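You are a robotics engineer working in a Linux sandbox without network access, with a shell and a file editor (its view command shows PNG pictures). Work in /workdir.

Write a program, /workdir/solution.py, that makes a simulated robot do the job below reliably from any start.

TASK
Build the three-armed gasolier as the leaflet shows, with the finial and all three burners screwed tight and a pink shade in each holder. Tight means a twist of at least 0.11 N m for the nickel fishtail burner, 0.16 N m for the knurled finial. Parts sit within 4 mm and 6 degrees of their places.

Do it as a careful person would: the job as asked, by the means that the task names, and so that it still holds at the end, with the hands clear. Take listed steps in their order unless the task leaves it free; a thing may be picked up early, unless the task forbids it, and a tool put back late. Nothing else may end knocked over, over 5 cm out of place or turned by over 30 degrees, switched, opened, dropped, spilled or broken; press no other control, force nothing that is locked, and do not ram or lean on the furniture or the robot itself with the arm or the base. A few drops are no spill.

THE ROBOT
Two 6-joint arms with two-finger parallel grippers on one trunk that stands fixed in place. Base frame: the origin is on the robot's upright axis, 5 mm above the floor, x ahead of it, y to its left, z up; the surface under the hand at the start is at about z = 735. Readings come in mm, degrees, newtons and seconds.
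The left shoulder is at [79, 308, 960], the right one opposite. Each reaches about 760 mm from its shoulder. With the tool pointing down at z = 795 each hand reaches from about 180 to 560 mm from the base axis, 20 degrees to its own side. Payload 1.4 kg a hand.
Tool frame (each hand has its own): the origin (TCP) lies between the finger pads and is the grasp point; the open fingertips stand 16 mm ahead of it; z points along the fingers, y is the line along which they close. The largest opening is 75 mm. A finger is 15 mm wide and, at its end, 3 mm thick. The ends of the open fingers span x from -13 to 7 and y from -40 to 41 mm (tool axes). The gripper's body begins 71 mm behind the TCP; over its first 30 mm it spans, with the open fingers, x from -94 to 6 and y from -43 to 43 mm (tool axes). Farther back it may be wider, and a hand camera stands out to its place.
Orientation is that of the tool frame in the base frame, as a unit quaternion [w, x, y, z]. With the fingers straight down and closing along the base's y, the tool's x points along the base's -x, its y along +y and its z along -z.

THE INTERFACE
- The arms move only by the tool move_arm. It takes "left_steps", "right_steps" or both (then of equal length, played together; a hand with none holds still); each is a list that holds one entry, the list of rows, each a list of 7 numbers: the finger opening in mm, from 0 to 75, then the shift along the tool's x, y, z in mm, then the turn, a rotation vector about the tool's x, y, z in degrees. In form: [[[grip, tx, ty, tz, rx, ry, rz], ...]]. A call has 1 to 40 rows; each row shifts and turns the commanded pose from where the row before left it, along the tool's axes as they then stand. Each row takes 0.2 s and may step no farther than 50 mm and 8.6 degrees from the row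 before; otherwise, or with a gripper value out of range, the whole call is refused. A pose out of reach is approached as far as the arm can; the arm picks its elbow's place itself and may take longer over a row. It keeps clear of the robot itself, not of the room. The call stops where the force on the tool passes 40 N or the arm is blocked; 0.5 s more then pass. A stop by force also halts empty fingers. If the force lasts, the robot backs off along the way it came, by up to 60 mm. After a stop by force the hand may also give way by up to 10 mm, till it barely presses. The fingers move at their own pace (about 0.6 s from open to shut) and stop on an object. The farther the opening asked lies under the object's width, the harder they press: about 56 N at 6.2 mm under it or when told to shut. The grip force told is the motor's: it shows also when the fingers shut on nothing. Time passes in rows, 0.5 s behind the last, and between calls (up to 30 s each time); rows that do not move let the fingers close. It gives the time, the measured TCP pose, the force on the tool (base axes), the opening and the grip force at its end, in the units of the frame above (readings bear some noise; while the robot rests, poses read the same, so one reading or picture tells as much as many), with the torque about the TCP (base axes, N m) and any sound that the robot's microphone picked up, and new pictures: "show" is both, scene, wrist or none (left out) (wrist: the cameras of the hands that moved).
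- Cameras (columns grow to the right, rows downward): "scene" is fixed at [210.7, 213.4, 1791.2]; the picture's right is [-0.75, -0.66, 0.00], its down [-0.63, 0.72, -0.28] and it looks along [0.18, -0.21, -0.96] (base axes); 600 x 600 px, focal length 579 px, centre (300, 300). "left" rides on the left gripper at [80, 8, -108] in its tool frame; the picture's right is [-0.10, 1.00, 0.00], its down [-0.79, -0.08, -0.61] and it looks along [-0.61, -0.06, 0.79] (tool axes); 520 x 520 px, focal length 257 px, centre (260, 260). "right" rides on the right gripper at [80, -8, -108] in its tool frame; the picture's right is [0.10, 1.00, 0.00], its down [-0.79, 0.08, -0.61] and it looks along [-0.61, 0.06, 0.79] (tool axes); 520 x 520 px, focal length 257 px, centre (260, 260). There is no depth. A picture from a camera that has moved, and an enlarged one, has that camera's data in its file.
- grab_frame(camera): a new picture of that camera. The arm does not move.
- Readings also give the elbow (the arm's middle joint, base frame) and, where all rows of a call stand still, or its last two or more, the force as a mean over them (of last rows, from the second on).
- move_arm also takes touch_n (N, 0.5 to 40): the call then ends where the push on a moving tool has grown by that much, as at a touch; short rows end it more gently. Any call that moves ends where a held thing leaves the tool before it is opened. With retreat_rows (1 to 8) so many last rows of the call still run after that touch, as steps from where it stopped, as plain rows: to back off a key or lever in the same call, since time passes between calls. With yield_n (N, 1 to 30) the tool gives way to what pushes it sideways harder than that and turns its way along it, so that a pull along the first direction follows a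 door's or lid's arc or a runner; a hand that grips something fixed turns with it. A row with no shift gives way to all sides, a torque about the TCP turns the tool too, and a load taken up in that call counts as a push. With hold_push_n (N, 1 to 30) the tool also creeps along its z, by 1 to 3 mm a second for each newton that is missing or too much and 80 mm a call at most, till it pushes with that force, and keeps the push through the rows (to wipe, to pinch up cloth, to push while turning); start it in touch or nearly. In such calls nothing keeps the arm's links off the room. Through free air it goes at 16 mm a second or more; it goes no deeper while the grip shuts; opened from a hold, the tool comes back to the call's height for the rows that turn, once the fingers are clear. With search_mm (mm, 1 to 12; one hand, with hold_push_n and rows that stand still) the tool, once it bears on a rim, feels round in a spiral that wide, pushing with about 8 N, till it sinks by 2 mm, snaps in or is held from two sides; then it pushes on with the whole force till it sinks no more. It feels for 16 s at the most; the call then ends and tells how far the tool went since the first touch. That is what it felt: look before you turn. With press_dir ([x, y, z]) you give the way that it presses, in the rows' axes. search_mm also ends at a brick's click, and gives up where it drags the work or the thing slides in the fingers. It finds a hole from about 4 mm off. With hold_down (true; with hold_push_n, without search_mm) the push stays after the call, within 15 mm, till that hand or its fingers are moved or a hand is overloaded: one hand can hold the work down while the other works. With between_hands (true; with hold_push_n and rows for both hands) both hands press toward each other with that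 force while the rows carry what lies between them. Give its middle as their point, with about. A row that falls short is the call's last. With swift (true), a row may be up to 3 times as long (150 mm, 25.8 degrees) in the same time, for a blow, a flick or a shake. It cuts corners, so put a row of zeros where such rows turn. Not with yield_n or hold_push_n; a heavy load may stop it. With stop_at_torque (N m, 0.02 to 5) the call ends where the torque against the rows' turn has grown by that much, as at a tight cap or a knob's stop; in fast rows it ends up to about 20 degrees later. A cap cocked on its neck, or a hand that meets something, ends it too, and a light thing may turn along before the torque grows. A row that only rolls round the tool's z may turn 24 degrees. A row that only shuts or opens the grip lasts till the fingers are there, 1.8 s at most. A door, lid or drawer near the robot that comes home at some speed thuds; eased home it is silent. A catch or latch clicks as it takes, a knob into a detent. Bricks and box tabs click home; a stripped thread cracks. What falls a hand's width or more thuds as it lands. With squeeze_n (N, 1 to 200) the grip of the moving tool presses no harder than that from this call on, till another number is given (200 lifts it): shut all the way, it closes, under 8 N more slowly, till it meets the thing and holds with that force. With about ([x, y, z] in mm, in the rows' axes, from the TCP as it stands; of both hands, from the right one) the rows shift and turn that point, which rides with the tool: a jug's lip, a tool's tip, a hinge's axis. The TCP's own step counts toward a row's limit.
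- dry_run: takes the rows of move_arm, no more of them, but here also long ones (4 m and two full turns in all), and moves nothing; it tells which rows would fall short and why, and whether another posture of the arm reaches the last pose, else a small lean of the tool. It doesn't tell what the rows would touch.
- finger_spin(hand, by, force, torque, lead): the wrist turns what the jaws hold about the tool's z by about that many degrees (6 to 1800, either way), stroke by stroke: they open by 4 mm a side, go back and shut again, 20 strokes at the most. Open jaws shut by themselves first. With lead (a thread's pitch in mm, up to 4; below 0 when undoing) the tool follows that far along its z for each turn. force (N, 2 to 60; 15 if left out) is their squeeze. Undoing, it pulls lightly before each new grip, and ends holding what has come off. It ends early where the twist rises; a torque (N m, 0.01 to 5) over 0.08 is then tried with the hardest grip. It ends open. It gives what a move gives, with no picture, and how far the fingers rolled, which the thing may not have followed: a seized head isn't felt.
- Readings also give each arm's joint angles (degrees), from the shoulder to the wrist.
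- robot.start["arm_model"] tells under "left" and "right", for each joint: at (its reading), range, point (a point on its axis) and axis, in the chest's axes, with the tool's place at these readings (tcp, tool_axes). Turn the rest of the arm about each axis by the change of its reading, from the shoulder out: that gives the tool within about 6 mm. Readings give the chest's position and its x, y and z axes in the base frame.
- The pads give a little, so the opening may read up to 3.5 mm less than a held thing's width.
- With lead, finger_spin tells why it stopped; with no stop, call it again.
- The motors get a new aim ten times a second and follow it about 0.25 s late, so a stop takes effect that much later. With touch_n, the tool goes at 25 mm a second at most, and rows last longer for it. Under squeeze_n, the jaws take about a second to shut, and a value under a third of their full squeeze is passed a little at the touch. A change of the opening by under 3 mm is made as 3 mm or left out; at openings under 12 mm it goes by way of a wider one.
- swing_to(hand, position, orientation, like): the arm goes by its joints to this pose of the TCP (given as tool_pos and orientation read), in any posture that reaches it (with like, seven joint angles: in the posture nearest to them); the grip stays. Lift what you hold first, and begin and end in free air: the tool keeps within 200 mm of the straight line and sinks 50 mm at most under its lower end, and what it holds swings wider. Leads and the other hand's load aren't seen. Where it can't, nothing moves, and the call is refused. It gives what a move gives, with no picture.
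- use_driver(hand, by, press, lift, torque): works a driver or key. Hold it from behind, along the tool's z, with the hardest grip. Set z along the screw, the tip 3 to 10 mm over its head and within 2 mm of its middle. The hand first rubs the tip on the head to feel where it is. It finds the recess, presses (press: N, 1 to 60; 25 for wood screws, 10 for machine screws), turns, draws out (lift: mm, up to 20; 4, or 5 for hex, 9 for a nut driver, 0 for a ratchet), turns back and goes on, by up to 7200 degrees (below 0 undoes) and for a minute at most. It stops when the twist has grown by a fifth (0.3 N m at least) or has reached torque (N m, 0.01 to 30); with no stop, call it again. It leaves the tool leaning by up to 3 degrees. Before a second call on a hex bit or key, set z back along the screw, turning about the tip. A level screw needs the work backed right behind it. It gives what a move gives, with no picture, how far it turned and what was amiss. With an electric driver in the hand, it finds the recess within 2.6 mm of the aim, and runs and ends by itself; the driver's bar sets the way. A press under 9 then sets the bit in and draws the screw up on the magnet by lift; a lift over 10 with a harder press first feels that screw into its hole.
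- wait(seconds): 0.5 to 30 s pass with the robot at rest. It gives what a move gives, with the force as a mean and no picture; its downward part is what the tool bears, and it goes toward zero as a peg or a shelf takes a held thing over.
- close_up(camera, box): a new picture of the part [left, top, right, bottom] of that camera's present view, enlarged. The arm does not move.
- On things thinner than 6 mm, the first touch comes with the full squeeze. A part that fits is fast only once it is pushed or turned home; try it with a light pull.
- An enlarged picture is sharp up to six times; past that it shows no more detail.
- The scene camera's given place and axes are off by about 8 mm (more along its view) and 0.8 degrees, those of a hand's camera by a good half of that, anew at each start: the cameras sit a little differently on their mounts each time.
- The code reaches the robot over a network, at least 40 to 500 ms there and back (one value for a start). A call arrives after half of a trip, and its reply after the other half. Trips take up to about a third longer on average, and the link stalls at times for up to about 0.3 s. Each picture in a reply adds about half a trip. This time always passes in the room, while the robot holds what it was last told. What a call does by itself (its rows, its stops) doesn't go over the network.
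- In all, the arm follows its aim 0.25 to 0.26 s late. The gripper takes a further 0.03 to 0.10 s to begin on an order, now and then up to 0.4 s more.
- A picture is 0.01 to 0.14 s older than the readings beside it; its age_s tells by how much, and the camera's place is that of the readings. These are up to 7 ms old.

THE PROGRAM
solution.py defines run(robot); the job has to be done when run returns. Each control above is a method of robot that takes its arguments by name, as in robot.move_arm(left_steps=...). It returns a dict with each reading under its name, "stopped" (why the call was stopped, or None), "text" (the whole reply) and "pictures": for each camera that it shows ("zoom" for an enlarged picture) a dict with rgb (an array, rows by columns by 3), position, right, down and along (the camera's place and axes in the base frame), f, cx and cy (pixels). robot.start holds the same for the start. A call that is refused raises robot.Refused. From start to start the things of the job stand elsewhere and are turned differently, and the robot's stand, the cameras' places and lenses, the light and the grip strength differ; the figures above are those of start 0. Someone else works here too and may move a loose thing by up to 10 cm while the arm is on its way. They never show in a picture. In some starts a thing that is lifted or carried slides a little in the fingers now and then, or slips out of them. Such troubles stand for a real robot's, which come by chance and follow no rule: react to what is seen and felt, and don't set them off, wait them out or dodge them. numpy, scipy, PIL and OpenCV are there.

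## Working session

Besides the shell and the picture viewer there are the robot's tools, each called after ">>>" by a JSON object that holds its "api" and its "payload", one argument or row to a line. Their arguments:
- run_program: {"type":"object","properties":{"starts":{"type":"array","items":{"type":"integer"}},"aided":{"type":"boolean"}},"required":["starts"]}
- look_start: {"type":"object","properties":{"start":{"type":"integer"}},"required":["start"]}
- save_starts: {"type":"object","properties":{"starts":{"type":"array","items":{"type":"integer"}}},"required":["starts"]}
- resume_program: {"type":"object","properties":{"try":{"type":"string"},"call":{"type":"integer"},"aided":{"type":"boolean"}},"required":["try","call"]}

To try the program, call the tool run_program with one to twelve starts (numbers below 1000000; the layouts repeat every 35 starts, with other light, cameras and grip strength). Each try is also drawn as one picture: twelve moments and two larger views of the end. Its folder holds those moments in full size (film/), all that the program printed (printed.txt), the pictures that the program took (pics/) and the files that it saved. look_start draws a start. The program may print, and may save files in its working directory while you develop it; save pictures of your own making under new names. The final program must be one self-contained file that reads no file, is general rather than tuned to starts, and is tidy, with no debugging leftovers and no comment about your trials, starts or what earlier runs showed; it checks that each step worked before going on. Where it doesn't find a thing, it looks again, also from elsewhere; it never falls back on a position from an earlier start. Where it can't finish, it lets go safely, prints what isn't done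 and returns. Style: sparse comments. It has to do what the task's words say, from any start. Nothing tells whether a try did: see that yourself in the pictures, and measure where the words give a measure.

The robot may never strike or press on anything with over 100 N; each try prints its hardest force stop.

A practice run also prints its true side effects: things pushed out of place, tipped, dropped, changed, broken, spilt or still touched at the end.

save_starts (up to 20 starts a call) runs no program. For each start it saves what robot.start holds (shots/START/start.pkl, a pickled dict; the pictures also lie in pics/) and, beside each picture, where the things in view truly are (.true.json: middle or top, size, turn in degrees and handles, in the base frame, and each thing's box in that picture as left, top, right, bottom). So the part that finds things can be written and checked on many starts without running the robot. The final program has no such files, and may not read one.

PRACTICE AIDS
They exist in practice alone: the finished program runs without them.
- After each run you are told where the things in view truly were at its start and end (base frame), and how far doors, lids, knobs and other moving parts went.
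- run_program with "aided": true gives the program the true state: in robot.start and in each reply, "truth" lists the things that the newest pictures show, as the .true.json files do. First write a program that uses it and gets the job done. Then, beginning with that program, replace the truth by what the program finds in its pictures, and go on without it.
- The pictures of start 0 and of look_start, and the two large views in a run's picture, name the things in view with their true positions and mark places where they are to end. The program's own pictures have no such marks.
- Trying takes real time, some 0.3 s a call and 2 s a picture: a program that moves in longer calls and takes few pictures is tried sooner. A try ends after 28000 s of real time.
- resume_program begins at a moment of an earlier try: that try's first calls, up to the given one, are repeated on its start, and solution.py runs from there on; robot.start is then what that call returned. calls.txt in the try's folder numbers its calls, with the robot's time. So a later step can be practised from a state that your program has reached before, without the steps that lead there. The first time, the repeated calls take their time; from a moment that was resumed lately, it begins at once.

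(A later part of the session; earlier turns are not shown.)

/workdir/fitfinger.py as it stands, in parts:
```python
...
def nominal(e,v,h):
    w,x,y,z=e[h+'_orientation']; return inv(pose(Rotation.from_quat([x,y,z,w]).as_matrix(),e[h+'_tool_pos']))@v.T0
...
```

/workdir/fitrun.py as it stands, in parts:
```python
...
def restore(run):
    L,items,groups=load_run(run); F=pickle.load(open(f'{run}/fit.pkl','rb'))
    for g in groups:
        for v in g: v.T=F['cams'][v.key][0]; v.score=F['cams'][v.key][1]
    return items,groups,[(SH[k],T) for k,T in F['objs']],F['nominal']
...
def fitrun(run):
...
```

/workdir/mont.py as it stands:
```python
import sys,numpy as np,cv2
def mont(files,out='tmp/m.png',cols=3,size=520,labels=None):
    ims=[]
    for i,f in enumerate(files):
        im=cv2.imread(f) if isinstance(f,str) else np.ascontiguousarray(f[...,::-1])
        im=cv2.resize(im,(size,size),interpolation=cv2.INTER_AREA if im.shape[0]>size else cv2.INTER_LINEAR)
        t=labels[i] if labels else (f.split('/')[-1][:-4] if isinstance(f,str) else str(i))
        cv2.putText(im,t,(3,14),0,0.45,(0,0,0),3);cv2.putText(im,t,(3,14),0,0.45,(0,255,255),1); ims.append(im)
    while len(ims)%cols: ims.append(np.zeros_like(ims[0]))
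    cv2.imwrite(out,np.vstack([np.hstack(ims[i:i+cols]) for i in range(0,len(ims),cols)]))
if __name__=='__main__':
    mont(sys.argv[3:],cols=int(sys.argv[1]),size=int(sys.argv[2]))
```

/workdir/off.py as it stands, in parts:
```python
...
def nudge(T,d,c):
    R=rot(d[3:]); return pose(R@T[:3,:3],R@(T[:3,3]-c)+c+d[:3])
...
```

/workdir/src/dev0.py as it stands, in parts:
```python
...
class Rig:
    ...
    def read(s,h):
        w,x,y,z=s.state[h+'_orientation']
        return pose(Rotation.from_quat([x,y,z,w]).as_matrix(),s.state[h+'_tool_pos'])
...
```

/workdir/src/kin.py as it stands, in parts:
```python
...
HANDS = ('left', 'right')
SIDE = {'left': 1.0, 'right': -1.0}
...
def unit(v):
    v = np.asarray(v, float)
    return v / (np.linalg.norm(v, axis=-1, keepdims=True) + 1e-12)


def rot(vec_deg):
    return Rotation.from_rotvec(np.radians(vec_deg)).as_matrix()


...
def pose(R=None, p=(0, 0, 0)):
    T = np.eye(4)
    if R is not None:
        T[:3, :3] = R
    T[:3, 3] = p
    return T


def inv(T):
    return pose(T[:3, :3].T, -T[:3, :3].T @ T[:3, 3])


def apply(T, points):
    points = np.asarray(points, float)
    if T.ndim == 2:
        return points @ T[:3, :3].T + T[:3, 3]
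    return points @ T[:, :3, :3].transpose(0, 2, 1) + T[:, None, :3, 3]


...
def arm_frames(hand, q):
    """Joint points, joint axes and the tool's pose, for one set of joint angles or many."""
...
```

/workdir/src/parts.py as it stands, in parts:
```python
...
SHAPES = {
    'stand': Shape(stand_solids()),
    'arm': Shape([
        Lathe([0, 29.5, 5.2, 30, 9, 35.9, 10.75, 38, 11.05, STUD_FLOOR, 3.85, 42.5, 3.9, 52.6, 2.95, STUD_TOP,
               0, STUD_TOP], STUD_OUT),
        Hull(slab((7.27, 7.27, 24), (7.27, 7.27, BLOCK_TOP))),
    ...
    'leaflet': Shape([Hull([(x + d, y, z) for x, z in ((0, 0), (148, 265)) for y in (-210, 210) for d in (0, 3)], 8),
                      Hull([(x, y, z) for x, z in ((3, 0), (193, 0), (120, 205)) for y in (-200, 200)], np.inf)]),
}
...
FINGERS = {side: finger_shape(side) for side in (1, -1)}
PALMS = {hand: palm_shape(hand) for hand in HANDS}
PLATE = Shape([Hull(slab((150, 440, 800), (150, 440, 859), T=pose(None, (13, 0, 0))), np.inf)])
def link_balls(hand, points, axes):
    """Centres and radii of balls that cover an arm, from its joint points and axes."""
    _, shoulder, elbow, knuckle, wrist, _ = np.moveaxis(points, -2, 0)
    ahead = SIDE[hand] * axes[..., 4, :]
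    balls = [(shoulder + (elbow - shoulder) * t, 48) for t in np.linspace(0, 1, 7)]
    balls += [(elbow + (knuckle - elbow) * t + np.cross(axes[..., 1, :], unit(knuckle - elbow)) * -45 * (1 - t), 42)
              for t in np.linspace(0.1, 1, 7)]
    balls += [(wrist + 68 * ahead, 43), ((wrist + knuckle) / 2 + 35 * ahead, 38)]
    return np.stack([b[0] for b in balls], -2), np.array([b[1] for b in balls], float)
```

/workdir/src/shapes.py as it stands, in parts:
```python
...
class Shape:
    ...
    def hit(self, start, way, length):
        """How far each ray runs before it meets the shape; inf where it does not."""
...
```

```bash
cd /workdir && cat off.py fitrun.py
```

```text
import sys,pickle,json,glob,os,time
for f in ('kin','shapes','parts0'): exec(open(f'/workdir/src/{f}.py').read())
if os.path.exists('/workdir/par.json'): PAR.update(json.load(open('/workdir/par.json')))
from mont import mont
np.set_printoptions(precision=2,suppress=True,linewidth=200)
SH={k:build(k) for k in list(PAR)+['finger-']}
for k in SH: SH[k].kind=k
class View:
    def __init__(s,p,rgb):
        s.rgb=rgb; s.f=p['f']; s.c=np.array([p['cx'],p['cy']])-0.5
        U,_,V=np.linalg.svd(np.array([p['right'],p['down'],p['along']]).T); s.T0=pose(U@V,p['position']); s.T=s.T0.copy(); s.W=rgb.shape[0]; s._g={}; s.absent=set()
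    def img(s,sig):
        if sig not in s._g: s._g[sig]=cv2.log(cv2.GaussianBlur(s.rgb.astype('f4'),(0,0),sig)+40)
        return s._g[sig]
    def px(s,X): return X[...,:2]/X[...,2:]*s.f+s.c
def visible(v,objs,i,T=None):
    T=v.T if T is None else T
    sh,To=objs[i]; M=inv(T)@To; c=apply(M,sh.middle)
    if i in v.absent or c[2]<-sh.radius or (c[2]>2*sh.radius and abs(v.px(c)-v.W/2).max()>v.W/2+2*sh.radius*v.f/c[2]): return np.zeros((0,10))
    e=sh.edges(apply(inv(To),T[:3,3]))
    if sh.radius<150: e=e[::max(1,int(round(1.5*c[2]/v.f)))]
    X=apply(M,e[:,:3]); u=v.px(X); k=(X[:,2]>20)&(u>3).all(1)&(u<v.W-4).all(1); e=e[k]
    P=apply(To,e[:,:3]+0.45*e[:,6:9]); w=T[:3,3]-P; L=np.linalg.norm(w,axis=1); w/=L[:,None]; ok=np.ones(len(e),bool)
    for j,(s2,T2) in enumerate(objs):
        if not ok.any(): break
        if j in v.absent or (np.linalg.norm(np.cross(apply(T2,s2.middle)-T[:3,3],w[::7]),axis=1)>s2.radius+3).all(): continue
        ok[ok]=np.isinf(s2.hit(apply(inv(T2),P[ok]),w[ok]@T2[:3,:3],L[ok]))
    return e[ok]
def geom(v,M,e):
    X=apply(M,e[:,:3]); u=v.px(X); t=unit(v.px(X+0.01*e[:,3:6]@M[:3,:3].T)-u); n=t[:,::-1]*[1,-1]
    n*=np.where(((v.px(X+0.01*e[:,6:9]@M[:3,:3].T)-u)*n).sum(1)<0,-1,1)[:,None]
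    G=np.column_stack([n,-(n*X[:,:2]).sum(1)/X[:,2]])*(v.f/X[:,2:])
    return X,u,n,G
def strength(v,u,n,R,sig=0.8,step=1.0):
    d=np.arange(-R-1,R+2)*step; t=n[:,::-1]*[1,-1]; im=v.img(sig); S=0
    for a in (-2,0,2):
        p=(u[:,None]+a*step*t[:,None]+d[None,:,None]*n[:,None]).astype('f4')
        S=S+cv2.remap(im,p[...,0],p[...,1],cv2.INTER_LINEAR,borderMode=cv2.BORDER_REPLICATE)/3
    return np.linalg.norm(S[:,2:]-S[:,:-2],axis=2)
def peaks(S,step=1.0,thr=0.03):
    a,b,c=S[:,:-2],S[:,1:-1],S[:,2:]; pk=(b>a)&(b>=c)&(b>thr)
    off=(np.arange(b.shape[1])-(b.shape[1]-1)/2+np.where(pk,0.5*(a-c)/(a-2*b+c-1e-9),0))*step
    mx=cv2.dilate(S,np.ones((1,7)))[:,1:-1]
    return off,np.where(pk&(b>0.4*mx),b/(b+0.1),0)
def draw(v,objs,T=None,k=1):
    T=v.T if T is None else T
    im=cv2.resize(v.rgb,None,fx=k,fy=k)
    for i,(sh,To) in enumerate(objs):
        for u in v.px(apply(inv(T)@To,visible(v,objs,i,T)[:,:3])): cv2.circle(im,tuple(np.round(((u+.5)*k-.5)*16).astype(int)),10,(0,255,0),-1,cv2.LINE_AA,4)
    return im
def kind_of(t): return 'rack' if 'arm parts' in t['name'] else t['name'].split()[-1]
def truth_pose(t,az=None):
    k=kind_of(t); R=rot([0,0,t['yaw']]); c=np.array([0,0,t['size'][2]/2.])
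    if k=='stand': R=rot([0,0,t['yaw']+90]); c[0]=10
    if k in('board','rack','leaflet'): R=rot([0,0,t['yaw']+90]); c[0]=96.5*(k=='leaflet')
    elif k=='arm':
        c[0]=44.25; Q=rot(rot([0,0,az or 0])@[0,t['tilt'],0]); R=rot([0,0,t['yaw']-np.degrees(np.arctan2(Q[1,0],Q[0,0]))])@Q
    elif az is not None and k!='stand': R=rot([0,0,az])@rot([0,t['tilt'],0])
    return pose(R,t['centre']-R@c)
def nudge(T,d,c):
    R=rot(d[3:]); return pose(R@T[:3,:3],R@(T[:3,3]-c)+c+d[:3])
CAM={}
for h in HANDS:
    d=pickle.load(open('/workdir/shots/0/start.pkl','rb')) if h=='left' else d
    w,x,y,z=d[h+'_orientation']; CAM[h]=inv(pose(Rotation.from_quat([x,y,z,w]).as_matrix(),d[h+'_tool_pos']))@View(d['pictures'][h],d['pictures'][h]['rgb']).T0
def grip_mask(h):
    f=f'/workdir/tmp/mask_{h}.png'
    if not os.path.exists(f):
        m=np.mean([pickle.load(open(f'/workdir/shots/{s}/start.pkl','rb'))['pictures'][h]['rgb'].max(2)<60 for s in range(35)],0)>0.35
        m[:205]=0; m=m.astype('u1'); m[330:]=cv2.dilate(m,np.ones((60,60)))[330:]; cv2.imwrite(f,cv2.dilate(m,np.ones((17,17)))*255)
    return cv2.imread(f,0)>0
GM={h:grip_mask(h) for h in HANDS}
def unmasked(v,X):
    if v.cam=='scene': return np.ones(len(X),bool)
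    u=np.clip(X[:,:2]/X[:,2:]*257.2+260,0,519).astype(int); return ~GM[v.cam][u[:,1],u[:,0]]
def orient(v,sig):
    key=('o',sig)
    if key not in v._g:
        im=v.img(1.0); gx=cv2.Sobel(im,-1,1,0);gy=cv2.Sobel(im,-1,0,1); a=(gx*gx).sum(2);b=(gy*gy).sum(2);c=(gx*gy).sum(2); m=a+b+0.15
        v._g[key]=cv2.GaussianBlur(np.dstack([(a-b)/m,2*c/m]),(0,0),sig)
    return v._g[key]
def oscore(v,u,n,sig):
    O=orient(v,sig); p=np.round(u).astype(int); ok=((p>=0)&(p<v.W)).all(-1); p=np.clip(p,0,v.W-1); o=O[p[...,1],p[...,0]]
    return ((o[...,0]*(n[:,0]**2-n[:,1]**2)+o[...,1]*2*n[:,0]*n[:,1])*ok)
def coarse_cam(v,objs,rng=40,rr=7):
    U=[];N=[]
    for i,(sh,To) in enumerate(objs):
        e=visible(v,objs,i)
        if sh.radius<150: e=e[e[:,9]>0][::2]
        X,u,n,G=geom(v,inv(v.T)@To,e); k=unmasked(v,X); U.append(X[k]);N.append(n[k])
    X=np.vstack(U);n=np.vstack(N)
    if len(X)<60: return 0
    k=np.random.permutation(len(X))[:500]; X=X[k];n=n[k]
    best=np.zeros(6); sd=np.array([8,8,8,2.5,2.5,2.5])*rng/40; r=np.random.default_rng(0); P=np.zeros((1,6))
    for it,sig in enumerate((5,5,3,3,3,2,2,1.2,1.2)):
        P=np.vstack([P,P[r.integers(len(P),size=2500 if it==0 else 600)]]); P[30:]+=r.normal(size=P[30:].shape)*sd*(1 if it==0 else 0.45*0.75**it)
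        Y=X@rot(P[:,3:])-P[:,None,:3]; sc=oscore(v,v.px(Y),n,sig).mean(1); o=np.argsort(-sc)[:30]; P=P[o]
    R=rot(P[0,3:]); v.T=v.T@pose(R,R@P[0,:3]); return sc.max()
def match(v,objs,i,R,e=None):
    sh,To=objs[i]; e=visible(v,objs,i) if e is None else e; X,u,n,G=geom(v,inv(v.T)@To,e); k=unmasked(v,X)
    if k.sum()<8: return None
    e,X,u,n,G=e[k],X[k],u[k],n[k],G[k]
    off,w=peaks(strength(v,u,n,int(R*1.5)+2)); w=w*np.exp(-.5*(off/(R/1.5))**2); j=w.argmax(1); r=off[np.arange(len(j)),j]; w=w.max(1)**2/(w.sum(1)+0.1)
    return e,apply(To,e[:,:3]),G@v.T[:3,:3].T,r,w
def bundle(groups,objs,sds,Rs=(4,3,2,1.5,1.2),keep=None,nominal=None):
    """groups: lists of views sharing one pose; sds: per object prior sd (6)"""
    nominal=nominal or [o[1].copy() for o in objs]; no=len(objs); N=6*(no+len(groups)); E={}
    for it,R in enumerate(Rs):
        H=np.zeros((N,N)); g=np.zeros(N); recs=[]
        for i,(sh,To) in enumerate(objs):
            d=np.r_[apply(To,sh.middle)-apply(nominal[i],sh.middle),rotvec(To[:3,:3]@nominal[i][:3,:3].T)]; p=1/np.array(sds[i],float)**2; H[6*i:6*i+6,6*i:6*i+6]+=np.diag(p); g[6*i:6*i+6]-=p*d
        for a,vs in enumerate(groups):
            o=6*(no+a); H[o:o+6,o:o+6]+=np.diag([.1,.1,.1,1,1,1]); sw=0;sn=0
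            for v in vs:
                for i,(sh,To) in enumerate(objs):
                    if it in(0,3): E[id(v),i]=visible(v,objs,i)
                    if len(E[id(v),i])<8: continue
                    m=match(v,objs,i,R,E[id(v),i])
                    if m is None: continue
                    e,P,G,r,w=m; sw+=(w*(abs(r)<1)).sum(); sn+=len(w); w=w*0.3
                    J=np.hstack([G,np.radians(np.cross(P-apply(To,sh.middle),G)),-G,-np.radians(np.cross(P-v.T[:3,3],G))]); ix=np.r_[6*i:6*i+6,o:o+6]
                    H[np.ix_(ix,ix)]+=J.T@(J*w[:,None]); g[ix]+=J.T@(w*r); recs.append((v,i,e,G,r,w,J,ix))
                v._g={}
            vs[0].score=sw/(sn+1); vs[0].n=sn
        d=np.linalg.solve(H,g)
        for i,(sh,To) in enumerate(objs): objs[i]=(sh,nudge(To,d[6*i:6*i+6],apply(To,sh.middle)))
        for a,vs in enumerate(groups):
            T=nudge(vs[0].T,d[6*(no+a):6*(no+a)+6],vs[0].T[:3,3])
            for v in vs: v.T=T
    C=np.linalg.inv(H)
    for a,vs in enumerate(groups): o=6*(no+a); vs[0].cov=C[o:o+6,o:o+6]
    return recs,H,d
exec(open('/workdir/off.py').read())
def load_run(run):
    L=pickle.load(open(f'{run}/log.pkl','rb')); items=[]
    for e in L:
        for t in e['truth']:
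            if kind_of(t) not in SH or not t['name'].startswith(('gasolier','scroll','pierced','pink','bronze','nickel','knurled')): continue
            m=[i for i in items if i['t']['name']==t['name'] and np.linalg.norm(np.subtract(i['t']['centre'],t['centre']))<1.8]
            if m: m[0]['last']=e['n']
            else: items.append(dict(t=t,first=e['n'],last=e['n'],a=0,b=1e9))
    for name,cnt in (('arm',3),('holder',3),('shade',3),('burner',3),('cover',1),('finial',1),('stand',1)):
        c=sorted([i for i in items if kind_of(i['t'])==name],key=lambda i:i['first'])
        if len(c)>cnt:
            for j in c:
                old=[i for i in c if i['last']<j['first'] and i['b']>1e8 and np.linalg.norm(np.subtract(i['t']['centre'],j['t']['centre']))<115]
                if old:
                    o=min(old,key=lambda i:np.linalg.norm(np.subtract(i['t']['centre'],j['t']['centre']))); o['b']=j['first']-1; j['a']=j['first']; e=L[j['first']]
                    print('  moved',name,o['t']['centre'],j['t']['centre'],'calls',o['last'],j['first'],'t',e['clock'],'hands',[np.round(np.subtract(x[h+'_tool_pos'],o['t']['centre'])) for x in (L[o['last']],e) for h in HANDS])
    groups=[]; scene={}; lastmove=0
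    for e in L:
        if e['call']=='move_arm': lastmove=e['n']
        if 'file' in e:
            v=View(list(e['pictures'].values())[0],cv2.imread(f"{run}/{e['file']}")[...,::-1].copy()); v.cam=e['cam']; v.e=e; v.key=('scene',0) if v.cam=='scene' else (v.cam,lastmove)
            v.absent={k for k,i in enumerate(items) if not i['a']<=e['n']<=i['b']}
            if v.key not in scene: scene[v.key]=[]; groups.append(scene[v.key])
            scene[v.key].append(v)
    return L,items,groups
def sd_of(t):
    k=kind_of(t); a=.05 if t['tilt']==0 else .5
    return [.3,.3,.3,a,a,.3 if k in('stand','board','rack','leaflet','arm') or t['tilt']==0 else 8] if t['tilt']<8 else [.3,.3,.3,4,4,8]
def restore(run):
    L,items,groups=load_run(run); F=pickle.load(open(f'{run}/fit.pkl','rb'))
    for g in groups:
        for v in g: v.T=F['cams'][v.key][0]; v.score=F['cams'][v.key][1]
    return items,groups,[(SH[k],T) for k,T in F['objs']],F['nominal']
def store(run,groups,objs,nominal):
    pickle.dump(dict(objs=[(s.kind,T) for s,T in objs],nominal=nominal,cams={g[0].key:(g[0].T,g[0].score,g[0].cov,g[0].T0,g[0].e) for g in groups}),open(f'{run}/fit.pkl','wb'))
def fitrun(run):
    L,items,groups=load_run(run); objs=[(SH[kind_of(i['t'])],truth_pose(i['t'])) for i in items]
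    easy=[k for k,i in enumerate(items) if (i['t']['tilt']==0 or i['t']['tilt']==3) and i['a']==0 and i['b']>1e8]
    o=[objs[k] for k in easy]; ab={id(v):v.absent for g in groups for v in g}
    for g in groups:
        g[0].sc=coarse_cam(g[0],o,15 if g[0].cam=='scene' else 40); g[0]._g={}
        for v in g: v.T=g[0].T; v.absent=set()
    bundle([g[:1] for g in groups],o,[[.1]*3+[.03]*3]*len(o),(4,3,2,1.5))
    for g in groups:
        for v in g: v.T=g[0].T; v.absent=ab[id(v)]
    hard=[k for k in range(len(items)) if k not in easy and items[k]['t']['tilt']>0]; AZ=np.arange(0,360,8); S={k:np.zeros(len(AZ)) for k in hard}
    for g in groups:
        v=g[0]
        if v.score<.25: continue
        for k in hard:
            c=apply(inv(v.T),items[k]['t']['centre'])
            if k in v.absent or not 0<c[2]<400 or abs(c[:2]/c[2]).max()>1 or not unmasked(v,c[None])[0]: continue
            for a,az in enumerate(AZ):
                T=truth_pose(items[k]['t'],az); e=objs[k][0].edges(apply(inv(T),v.T[:3,3])); e=e[e[:,9]>0]; X,u,n,G=geom(v,inv(v.T)@T,e); S[k][a]+=oscore(v,u,n,1.2).mean()
        v._g={}
    for k in hard: objs[k]=(objs[k][0],truth_pose(items[k]['t'],AZ[S[k].argmax()]))
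    nominal=[T.copy() for s,T in objs]
    bundle(groups,objs,[sd_of(i['t']) for i in items],(6,4,3,2,1.5,1.2),nominal=nominal)
    sc=np.array([g[0].score for g in groups]); print(run,len(objs),'scores',np.sort(sc)[:6],np.median(sc),'az',[round(S[k].max(),1) for k in hard],flush=True)
    store(run,groups,objs,nominal)
if __name__=='__main__':
    for r in sys.argv[1:]: fitrun(r)
```

```bash
cd /workdir && cat src/parts0.py && cat errfit2.py errfit3.py errfit4.py fr.py showfit.py mont.py showrob.py && ls runs/012_start106 | head -20 && df -h /workdir /tmp && free -m
```

```text
PAR=dict(
 stand=dict(prof=[0,0, 62,0, 62,4, 47,13, 30.5,14.5, 30.5,16.5, 16,22, 10,24, 14.5,28.5, 17,37, 14.5,45.5, 10,50, 24,58, 32.5,59.5, 32.5,65, 13,65, 13,90.5, 3,90.5, 3,132.8, 2,134, 0,134],
            sock=[21,9.7,65,90.5,6.8,5.4,1.5]),
 arm=dict(prof=[0,29.5, 4.8,29.5, 9,36.5, 11,37.5, 11,42, 4,42, 4,53.3, 2.9,55, 0,55], x=[85.0],
          box=[7.5,23,38,5,1.5,4], tube=[7,31.5, 28,31.5, 33,30.3, 37.5,26.5, 47,13.8, 51,10.3, 56,9, 72,9, 78,10.3, 83,14.5, 85,21, 85,30], tr=[4.4]),
 holder=dict(prof=[4.3,0, 23.5,0, 24.6,1.8, 24.6,13.5, 25.5,15, 23.3,15, 21.7,13.3, 21.7,2.5, 4.3,2.5]),
 cover=dict(prof=[3.3,0, 29,0, 29,7.5, 20,11, 10,13.3, 3.3,14]),
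 burner=dict(prof=[0,10, 4,10, 4,0, 8.2,0, 9,1, 9,13.5, 9.6,15.5, 9.6,26.3, 4.4,28.8, 4.1,34.8, 2.2,37, 0,37]),
 finial=dict(prof=[0,10, 3,10, 3,0, 9,0, 12,3, 12,12.5, 5.5,16.5, 5.2,18.5, 7.8,22.5, 5.8,28, 1.5,34, 0,34]),
 shade=dict(prof=[18.3,0, 20,0, 20.8,1, 20.8,13.5, 25,20.5, 28,31, 28,43, 25.8,54, 26,62, 29,68, 26.5,68, 23.5,62, 23.3,54, 25.5,43, 25.5,31, 22.5,20.5, 18.3,13.5]),
 board=dict(box=[145,135,9.4,5]),
 rack=dict(box=[145,135,9.4,5],sock=[-20,70,52,12,27,8.5,5.5,2.5]),
 leaflet=dict(box=[210,186,265,193,150]),
 finger=dict(l0=[16,-4.5,6.5,0,2.5],l1=[-12,-34,6.3,0.5,7],l2=[-42,-72,6,1.2,21],l3=[-52,-94,6,1.4,21]),
)
def build(kind,P=None):
    P=P or PAR[kind.rstrip('-')]
    if kind=='stand':
        c,w,z0,z1,a,b,d=P['sock']; S=[Lathe(P['prof'],spacing=1.5)]
        for k in range(3):
            T=pose(rot([0,0,120*k]))@pose(None,(c,0,0))
            S+=[Hull(slab((w,w,z0),(w,w,z1),T=T),1.5),Hull(slab((a,a,z1),(b,b,z1-d),T=T),1.5,True),Hull(slab((b,b,z0),(b,b,z1-d),T=T),1.5,True)]
        return Shape(S)
    if kind=='arm':
        w,z0,z1,t,c,t2=P['box']
        return Shape([Lathe(P['prof'],P['x'][0]),Hull(slab((w,w,z0),(w,w,z1))),Hull(slab((t2,t2,0),(t,t,c),(t,t,z0+1))),Tube(P['tube'],P['tr'][0])])
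    if kind=='rack':
        x,dx,y,w,h,a,b,d=P['sock']; S=build('board',P).solids
        for k in (-1,0,1):
            T=pose(None,(x+k*dx,y,0)); S+=[Hull(slab((w,w,P['box'][2]),(w,w,h),T=T),2),Hull(slab((a,a,h),(b,b,h-d),T=T),2,True),Hull(slab((b,b,10),(b,b,h-d),T=T),2,True)]
        return Shape(S)
    if kind=='leaflet':
        w,d,h,e,w2=P['box']
        return Shape([Hull([(x+t,s*w,z) for s in(-1,1) for x,z in((0,0),(d,h)) for t in (0,1.5)],8),Hull([(x,s*w2,z) for s in(-1,1) for x,z in((3,0),(e,0),(d*.6+3,h*.6))],1000)])
    if kind.startswith('finger'):
        s=-1 if kind=='finger-' else 1
        L=[[(x,s*y,P[k][0]) for x in P[k][1:3] for y in P[k][3:5]] for k in('l0','l1','l2','l3')]
        return Shape([Hull(L[0]+L[1]),Hull(L[1]+L[2]),Hull(L[2]+L[3]+[(-94,s*y,-40) for y in(1.3,20)]+[(-50,s*y,-25) for y in (1,12)],3)])
    if kind=='board':
        a,b,h,e=P['box']
        return Shape([Hull(slab((a,b,0),(a,b,h-.4)),8),Hull(slab((a-e,b-e,1),(a-e,b-e,h)),8)])
    return Shape([Lathe(P['prof'],spacing=1.0 if kind in('burner','finial') else 1.3)])
def body_shape(C):
    return Shape([Hull(slab((50,43,-56),(50,43,-75),T=pose(None,(-44,0,0))),4),Lathe([0,-195,29,-195,29,-75,0,-75],-44,4),
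      Hull(slab((10,12,-75),(10,12,-101),T=pose(None,(-84,0,0))),4),Hull(slab((11,11,-22),(11,11,-1),T=C),4),
      Hull([(x,y*(x+44)/130+a,-116+b) for x in(-16,80) for y in [C[1,3]] for a in(-4,4) for b in(-4,4)],4)])
import sys; argv=sys.argv[1:]
exec(open('/workdir/errfit.py').read().split("if __name__")[0])
def grav(h,q):
    P,A,T=arm_frames(h,q)
    ms=[(1.2,(P[1]+P[2])/2,1),(1.0,(P[2]+P[3])/2,2),(.45,P[4],3),(.9,apply(T,[-44,0,-90]),5)]
    return np.array([sum(m*9.81e-3*(np.cross(c-P[j],-UP)@A[j]) for m,c,n in ms if n>=j) for j in range(6)])
def qfeat(h,r,opt):
    tau=grav(h,r['q']); f={'off':np.ones(6),'flex':tau,'gain':(r['q']-[0,20,90,60,90,0])/100,'dir':np.sign(r['dq']),'glash':np.tanh(tau/.02),'fric':r['qc']-r['q'],'sin':np.sin(np.radians(r['q'])),'cos':np.cos(np.radians(r['q'])),'sin2':np.sin(2*np.radians(r['q'])),'cos2':np.cos(2*np.radians(r['q']))}
    names=[n for n in f if n in opt]
    return names,np.hstack([np.diag(f[n]) for n in names])
def fit(h,rows,opt):
    names=qfeat(h,rows[0],opt)[0]; B=[qfeat(h,r,opt)[1] for r in rows]; n=B[0].shape[1]; x=np.zeros(n+6+42)
    sd=np.r_[np.full(n,4),[4,4,4,.6,.6,.6],[20,20,20,3,3,3] if 'base' in opt else [1e-4]*6,np.tile([2,2,2] *('len' in opt)+[1e-4]*3*('len' not in opt)+[.5 if 'twist' in opt else 1e-4]*3,6)]
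    W=[np.linalg.inv(r['cov']*4+np.diag([.2,.2,.2,.05,.05,.05])**2) for r in rows]; Z=np.zeros((3,3))
    for it in range(12):
        H=np.diag(1/sd**2); g=-x/sd**2; E=[]; PP=[]
        for r,b,w in zip(rows,B,W):
            P,A,T=arm_frames(h,r['q']+b@x[:n]); T2=T@inv(arm_frames(h,r['q'])[2])@r['T0']@pose(rot(x[n+3:n+6]),x[n:n+3]); c=T2[:3,3]; R=T2[:3,:3]
            blk=lambda F,p:np.block([[F,np.radians(np.cross(F.T,c-p)).T],[Z,F]])
            fr=lambda a,b:np.array([a,unit(b),np.cross(a,unit(b))]).T
            G=np.hstack([blk(np.eye(3),P[0]),blk(fr(A[0],A[1]),P[1]),blk(fr(A[1],P[2]-P[1]),P[2]),blk(fr(A[1],P[3]-P[2]),P[3]),blk(fr(A[3],A[4]),P[4]),blk(fr(A[4],A[5]),P[4]),0*blk(R,c)])
            T2=nudge(T2,G@x[n+6:],c)
            e=np.r_[r['T'][:3,3]-T2[:3,3],rotvec(r['T'][:3,:3]@T2[:3,:3].T)]; J=np.hstack([np.hstack([np.radians(np.cross(A,c-P)),A]).T@b,blk(R,c),G])
            m=e@w@e; k=1/(1+m/(20*max(1,3**(6-it)))); H+=k*J.T@w@J; g+=k*J.T@w@e; E.append(e); PP.append((J,k*w))
        x+=np.linalg.solve(H,g)
    loo=np.array([e+J@np.linalg.solve(H-J.T@w@J,J.T@w@e) for e,(J,w) in zip(E,PP)])
    return names,x,n,np.array(E),loo
if __name__=='__main__':
  for opt in argv:
    print('==',opt); opt=opt.split(','); LL=[]
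    for k,rows in D.items():
        names,x,n,E,loo=fit(k[1],rows,opt); LL.append(loo)
        if 'v' in opt: print(k,'mad',1.48*np.median(abs(E),0),'loo',1.48*np.median(abs(loo),0),'cam',x[n:n+6],'base',x[n+6:n+12],*[f'\n      {a} {x[6*i:6*i+6]}' for i,a in enumerate(names)])
    print('LOO',1.48*np.median(abs(np.vstack(LL)),0),np.percentile(abs(np.vstack(LL)),90,axis=0))
import sys; argv=sys.argv[1:]
exec(open('/workdir/errfit2.py').read().split("\nif __name__")[0])
Z=np.zeros((3,3))
def predict(h,r,x,opt):
    """x: dict of params"""
    q=r['q']; tau=grav(h,q)
    f={'off':np.ones(6),'flex':tau,'gain':(q-[0,20,90,60,90,0])/100,'dir':np.sign(r['dq']),'glash':np.tanh(tau/.02),'fric':r['qc']-q,'sin':np.sin(np.radians(q)),'cos':np.cos(np.radians(q))}
    q2=q+sum(f[n]*x[n] for n in f if n in opt)
    P,A,T=arm_frames(h,q2); T2=T@inv(arm_frames(h,q)[2])@r['T0']@pose(rot(x['cam'][3:]),x['cam'][:3]); c=T2[:3,3]; tcp=T[:3,3]
    blk=lambda F,p:np.block([[F,np.radians(np.cross(F.T,c-p)).T],[Z,F]])
    Jq=np.hstack([np.radians(np.cross(A,c-P)),A]).T
    J={n:Jq*f[n] for n in f}; J['cam']=blk(T2[:3,:3],c)
    Jp=np.hstack([np.radians(np.cross(A,tcp-P)),0*A]).T
    lin={'base':blk(np.eye(3),P[0]),'poff':Jp,'pflex':Jp*tau,'tool':blk(T[:3,:3],tcp),'wrot':blk(np.eye(3),tcp)*[0,0,0,1,1,1],'psin':Jp*f['sin'],'pcos':Jp*f['cos']}
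    for n in lin:
        if n in opt: T2=nudge(T2,lin[n]@x[n],c); J[n]=lin[n]
    return np.r_[r['T'][:3,3]-T2[:3,3],rotvec(r['T'][:3,:3]@T2[:3,:3].T)],np.hstack([J[n] for n in opt])
SD={'cam':[4,4,4,.6,.6,.6],'base':[20,20,20,3,3,3],'flex':[.2,.2,.2,1,1,1]}
def fit(h,rows,opt):
    x=np.zeros((len(opt),6)); sd=np.concatenate([SD.get(n,[4]*6) for n in opt])
    W=[np.linalg.inv(r['cov']*4+np.diag([.2,.2,.2,.05,.05,.05])**2) for r in rows]
    for it in range(12):
        H=np.diag(1/sd**2); g=-x.ravel()/sd**2; E=[]; PP=[]
        for r,w in zip(rows,W):
            e,J=predict(h,r,dict(zip(opt,x)),opt)
            m=e@w@e; k=1/(1+m/(20*max(1,3**(6-it)))); H+=k*J.T@w@J; g+=k*J.T@w@e; E.append(e); PP.append((J,k*w))
        x+=np.linalg.solve(H,g).reshape(-1,6)
    return x,np.array(E),np.array([e+J@np.linalg.solve(H-J.T@w@J,J.T@w@e) for e,(J,w) in zip(E,PP)])
if __name__=='__main__':
  for o in argv:
    print('==',o); opt=[a for a in o.split(',') if a!='v']+['cam']; LL=[]
    for k,rows in D.items():
        x,E,loo=fit(k[1],rows,opt); LL.append(loo)
        if o.endswith(',v'): print(k,'mad',1.48*np.median(abs(E),0),'loo',1.48*np.median(abs(loo),0),'\n    ',*[f' {a} {x[i]}' for i,a in enumerate(opt)])
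    print('LOO',1.48*np.median(abs(np.vstack(LL)),0),np.percentile(abs(np.vstack(LL)),90,axis=0))
exec(open('/workdir/errfit3.py').read().split("\nif __name__")[0])
opt=['off','flex','dir','base','cam']; X=[]; out={}
for k,rows in D.items():
    x,E,loo=fit(k[1],rows,opt); X.append(x); out[k]=x; print(k,len(rows),'loo',1.48*np.median(abs(loo),0),'off',x[0],'base',x[3],'cam',x[4])
X=np.array(X)
for i,n in enumerate(opt): print(n,'L',X[::2,i].mean(0),'R',X[1::2,i].mean(0),'sd L',X[::2,i].std(0),'R',X[1::2,i].std(0))
pickle.dump(out,open('tmp/kinfit.pkl','wb'))
import pickle,cv2,sys
exec(open('src/kin.py').read()); np.set_printoptions(precision=2,suppress=True,linewidth=200)
def qread(e,h):
    q=np.delete(e[h+'_joint angles'],2); P,A,T=arm_frames(h,q); J=np.radians(np.cross(A,T[:3,3]-P)).T
    return q+J.T@np.linalg.solve(J@J.T+np.eye(3)*4,e[h+'_tool_pos']-T[:3,3])
if __name__=='__main__':
  rows=[]
  for run in ('runs/010_start0','runs/010_start3'):
    L=pickle.load(open(run+'/log.pkl','rb'))
    for h,pi in (('left',0),('right',1)):
        E=[e for e in L if e.get('tag','go')[-1]==str(pi)]; qc=np.array([joints_for(h,e['cmd'][h])[0] for e in E]); q=np.array([qread(e,h) for e in E]); q0=qc[0].copy(); qc-=q0;q-=q0; tags=np.array([e['tag'][:-1] for e in E])
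        ims=[]
        for j in range(6):
            im=np.full((280,280,3),255,'u1'); P=lambda a,b:(int(140+a*55),int(140-b*55))
            for a in range(-2,3): cv2.line(im,P(a,-3),P(a,3),(220,)*3); cv2.line(im,P(-3,a),P(3,a),(220,)*3)
            cv2.line(im,P(-3,-3),P(3,3),(200,)*3)
            for i in range(1,len(E)):
                if tags[i]=='ramp': cv2.line(im,P(qc[i-1,j],q[i-1,j]),P(qc[i,j],q[i,j]),(255,0,0))
                elif tags[i]=='rand': cv2.circle(im,P(qc[i,j],q[i,j]),2,(0,0,255) if abs(q[i,j]-q[i-1,j])>.12 else (0,0,0),-1)
                elif tags[i]=='dith': cv2.circle(im,P(qc[i,j],q[i,j]),3,(0,170,0),-1)
            ims.append(im)
        rows.append(np.hstack(ims)); i=np.flatnonzero(tags=='still'); print(run,h,pi,'creep',abs(q[i]-q[i-1]).max(0),'dith',(q-qc)[tags=='dith'].mean(0),(q-qc)[tags=='dith'].std(0))
  cv2.imwrite('tmp/m.png',np.vstack(rows))
  print(L[30]['text'])
import sys; argv=sys.argv[1:]
exec(open('/workdir/fitrun.py').read().split("if __name__")[0])
want=argv[0].split(','); n=int(argv[1]); best={k:[] for k in want}
for run in argv[2:]:
    items,groups,objs,nominal=restore(run)
    for g in groups:
        for v in g[1:2]:
            for i,(sh,To) in enumerate(objs):
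                if sh.kind in want and v.score>.2:
                    c=apply(inv(v.T)@To,sh.middle); u=v.px(c); r=sh.radius*v.f/c[2]*.9
                    if c[2]>0 and abs(u-v.W/2).max()<v.W/2-r*.6 and unmasked(v,c[None])[0] and v.f/c[2]>2:
                        k=480/(2*r); w=View(dict(f=v.f*k,cx=0,cy=0,right=[1,0,0],down=[0,1,0],along=[0,0,1],position=[0,0,0]),cv2.warpAffine(v.rgb,np.array([[k,0,-k*(u[0]-r)],[0,k,-k*(u[1]-r)]]),(480,480),flags=cv2.INTER_CUBIC)); w.c=(v.c-u+r)*k; w.T=v.T; w.absent=v.absent
                        best[sh.kind].append((v.f/c[2],w,objs))
ims=[]
for k in want: ims+=[draw(w,o) for s,w,o in sorted(best[k],key=lambda x:-x[0])[:n]]
mont(ims,cols=4,size=480)
import sys,numpy as np,cv2
def mont(files,out='tmp/m.png',cols=3,size=520,labels=None):
    ims=[]
    for i,f in enumerate(files):
        im=cv2.imread(f) if isinstance(f,str) else np.ascontiguousarray(f[...,::-1])
        im=cv2.resize(im,(size,size),interpolation=cv2.INTER_AREA if im.shape[0]>size else cv2.INTER_LINEAR)
        t=labels[i] if labels else (f.split('/')[-1][:-4] if isinstance(f,str) else str(i))
        cv2.putText(im,t,(3,14),0,0.45,(0,0,0),3);cv2.putText(im,t,(3,14),0,0.45,(0,255,255),1); ims.append(im)
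    while len(ims)%cols: ims.append(np.zeros_like(ims[0]))
    cv2.imwrite(out,np.vstack([np.hstack(ims[i:i+cols]) for i in range(0,len(ims),cols)]))
if __name__=='__main__':
    mont(sys.argv[3:],cols=int(sys.argv[1]),size=int(sys.argv[2]))
exec(open('/workdir/fitrun.py').read().split("if __name__")[0]); exec(open('/workdir/src/parts.py').read())
print(rotvec((inv(CAM['left'])@camera_mount('left'))[:3,:3]),rotvec((inv(CAM['right'])@camera_mount('right'))[:3,:3]))
K=pickle.load(open('tmp/kinfit.pkl','rb')); ims=[]
for s in ('106','109','111','118','125','113'):
    items,groups,objs,nominal=restore('runs/012_start'+s)
    v=[v for g in groups for v in g if v.cam=='scene' and v.e['call']=='grab_frame'][2]; im=(255*(v.rgb/255)**.6).astype('u1')
    for h in HANDS:
        x=K[s,h]; P,A,T=arm_frames(h,np.delete(v.e[h+'_joint angles'],2)+x[0]); C,R=link_balls(h,P,A); X=apply(inv(v.T)@nudge(np.eye(4),x[3],P[0]),C)
        for c,r in zip(X,R):
            if c[2]>100: cv2.circle(im,tuple(v.px(c).astype(int)),int(r*v.f/c[2]),(0,255,0),1)
    ims.append(im)
mont(ims,cols=3,size=600)
0001_left.png
0002_right.png
0003_left.png
0004_left.png
0005_right.png
0006_right.png
0008_left.png
0009_left.png
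0010_left.png
0012_left.png
0013_left.png
0014_left.png
0016_right.png
0017_right.png
0018_right.png
0020_right.png
0021_right.png
0022_right.png
0024_left.png
0025_left.png
Filesystem      Size  Used Avail Use% Mounted on
/dev/vda        252G  3.5G   78G   5% /
/dev/vda        252G  3.5G   78G   5% /
               total        used        free      shared  buff/cache   available
Mem:            3984         357        2887          13         975        3626
Swap:              0           0           0
```

View /workdir/start0/pics/000_scene.png

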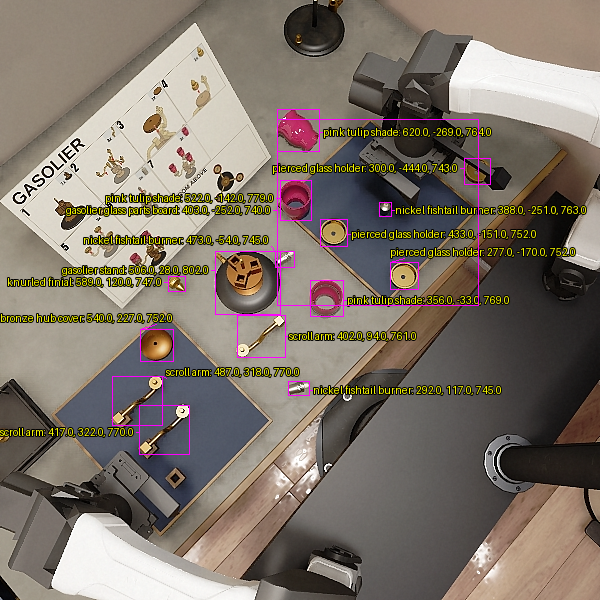

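```bash
cd /workdir && sed -i 's/ \* -45 \* (1 - t)/ * 48 * (1 - t)/; s/for y in (-200, 200)\], np.inf/for y in (-170, 170)], np.inf/' src/parts.py && mkdir -p data && cat > label.py <<'EOF'
import sys; argv=sys.argv[1:]
exec(open('/workdir/fitrun.py').read().split("if __name__")[0]); exec(open('/workdir/src/parts.py').read())
def balls_hit(eye,way,C,R):
    best=np.full(len(way),np.inf)
    for c,r in zip(C,R):
        t=way@(c-eye); d2=(c-eye)@(c-eye)-t*t; k=(t>0)&(d2<r*r); best[k]=np.minimum(best[k],t[k]-r)
    return best
def label(rgb,f,c,T,things,hands,cam):
    """things: (kind,T,sure); hands: {h:(Ttool,width,ballC,ballR)}; label map at half size"""
    W=rgb.shape[0]//2; g=np.arange(W)*2+.5; u=np.stack(np.meshgrid(g,g),-1).reshape(-1,2)
    way=unit(np.c_[(u-c)/f,np.ones(len(u))])@T[:3,:3].T; eye=T[:3,3]; D=np.full(len(u),5000.); I=np.full(len(u),253,'u1')
    def put(sh,To,i):
        t=sh.hit(apply(inv(To),eye),way@To[:3,:3],D); k=t<D
        if i==255: k&=I<250
        D[k]=t[k]; I[k]=i
    for i,(k,To,sure) in enumerate(things):
        if sure: put(SHAPES[k],To,i)
    for i,(k,To,sure) in enumerate(things):
        if not sure: I[balls_hit(eye,way,[apply(To,SHAPES[k].middle)],[SHAPES[k].radius+6])<D]=255
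    put(PLATE,np.eye(4),255)
    for h,(Tt,w,C,R) in hands.items():
        if h!=cam:
            C=np.vstack([C,apply(Tt,[(-44,0,z) for z in(-180,-140,-100)]+[(x,y,-68) for x in(-75,-15) for y in (-20,20)]+[(85,0,-115)]),[(60,300*SIDE[h],z) for z in (880,920)]]); R=np.r_[R,[38]*7,15,50,50]
        else: C,R=C[:-3],R[:-3]
        I[(balls_hit(eye,way,C,R+12)<D)&(I<250)]=255
    for h,(Tt,w,C,R) in hands.items():
        for s in (1,-1): put(FINGERS[s],Tt@pose(None,(0,s*w/2,0)),254 if h==cam else 255)
        put(PALM0,Tt,254 if h==cam else 255)
    Ti=inv(T)
    return dict(jpg=cv2.imencode('.jpg',rgb,[cv2.IMWRITE_JPEG_QUALITY,96,cv2.IMWRITE_JPEG_SAMPLING_FACTOR,cv2.IMWRITE_JPEG_SAMPLING_FACTOR_444])[1],lab=cv2.imencode('.png',I.reshape(W,W))[1],f=f,c=c,cam=cam,
                kinds=[t[0] for t in things],M=np.array([Ti@t[1] for t in things]),area=np.bincount(I,minlength=256)[:len(things)]*4)
PALM0=Shape(PALMS['left'].solids[:3])
if __name__=='__main__':
  K=pickle.load(open('tmp/kinfit.pkl','rb'))
  for run in argv:
    s=run.split('start')[-1].strip('/'); items,groups,objs,nominal=restore(run); out=[]
    for g in groups:
        for v in g:
            if v.score<.25: continue
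            things=[(sh.kind,nominal[i] if sh.kind=='leaflet' else T,True) for i,(sh,T) in enumerate(objs) if i not in v.absent]; hands={}
            for h in HANDS:
                x=K[s,h]; P,A,Tt=arm_frames(h,np.delete(v.e[h+'_joint angles'],2)+x[0]); C,R=link_balls(h,P,A); B=nudge(np.eye(4),x[3],P[0]); Tt=B@Tt
                if h==v.cam:
                    w,a,b,c=v.e[h+'_orientation']; Tt=v.T@inv(v.T0@pose(rot(x[4][3:]),x[4][:3]))@pose(Rotation.from_quat([a,b,c,w]).as_matrix(),v.e[h+'_tool_pos'])
                hands[h]=(Tt,v.e[h+'_width'],apply(B,C),R)
            out.append(label(v.rgb,v.f,v.c,v.T,things,hands,v.cam))
    pickle.dump(out,open(f'data/c{s}.pkl','wb')); print(run,len(out),flush=True)
EOF
export OMP_NUM_THREADS=1 OPENBLAS_NUM_THREADS=1
(time python label.py runs/008_* runs/012_start10* runs/012_start111) > tmp/l1.txt 2>&1 &
time python label.py runs/012_start11[2-8] runs/012_start12* runs/012_start13*; wait; cat tmp/l1.txt; du -sh data
```

```text
runs/012_start112 141
  moved stand [469.0, 184.0, 813.0] [388.0, 177.0, 813.0] calls 92 93 t 99.9 hands [array([-142., -128.,   72.]), array([-206., -393.,  105.]), array([-191.,  376.,  242.]), array([-206., -393.,  105.])]
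runs/012_start113 126
  moved cover [411.0, 305.0, 761.0] [357.0, 295.0, 760.0] calls 127 128 t 134.8 hands [array([-60.,  49., 167.]), array([ -59., -263.,  105.]), array([-32.,  18.,  84.]), array([ -59., -263.,  105.])]
runs/012_start114 132
runs/012_start116 135
runs/012_start117 138
runs/012_start118 138
  moved shade [480.0, -384.0, 773.0] [469.0, -452.0, 773.0] calls 174 175 t 189.8 hands [array([-96., 615.,  85.]), array([  3., 216., 180.]), array([-96., 615.,  85.]), array([-22., -54.,  74.])]
runs/012_start125 141
  moved stand [419.0, 196.0, 800.0] [422.0, 226.0, 800.0] calls 80 81 t 94.0 hands [array([-93., 181.,  75.]), array([ -89., -200.,   65.]), array([ 95., -36., 133.]), array([ -89., -200.,   65.])]
runs/012_start136 135
  moved burner [292.0, 117.0, 740.0] [330.0, 60.0, 741.0] calls 162 163 t 183.9 hands [array([299.,  73., 102.]), array([ -27., -467.,  186.]), array([ 4., 47., 74.]), array([ -27., -467.,  186.])]
runs/008_start35 162
runs/008_start38 162
runs/008_start40 165
runs/008_start45 165
runs/012_start106 141
  moved shade [446.0, -202.0, 791.0] [503.0, -190.0, 791.0] calls 18 19 t 20.7 hands [array([-257.,  742.,   46.]), array([ 54., 245.,  93.]), array([-257.,  742.,   46.]), array([-106.,   21.,   71.])]
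runs/012_start107 141
runs/012_start109 138
runs/012_start111 141

real	4m59.728s
user	4m50.904s
sys	0m2.550s
231M	data
real	4m27.067s
user	4m20.239s
sys	0m1.467s
```

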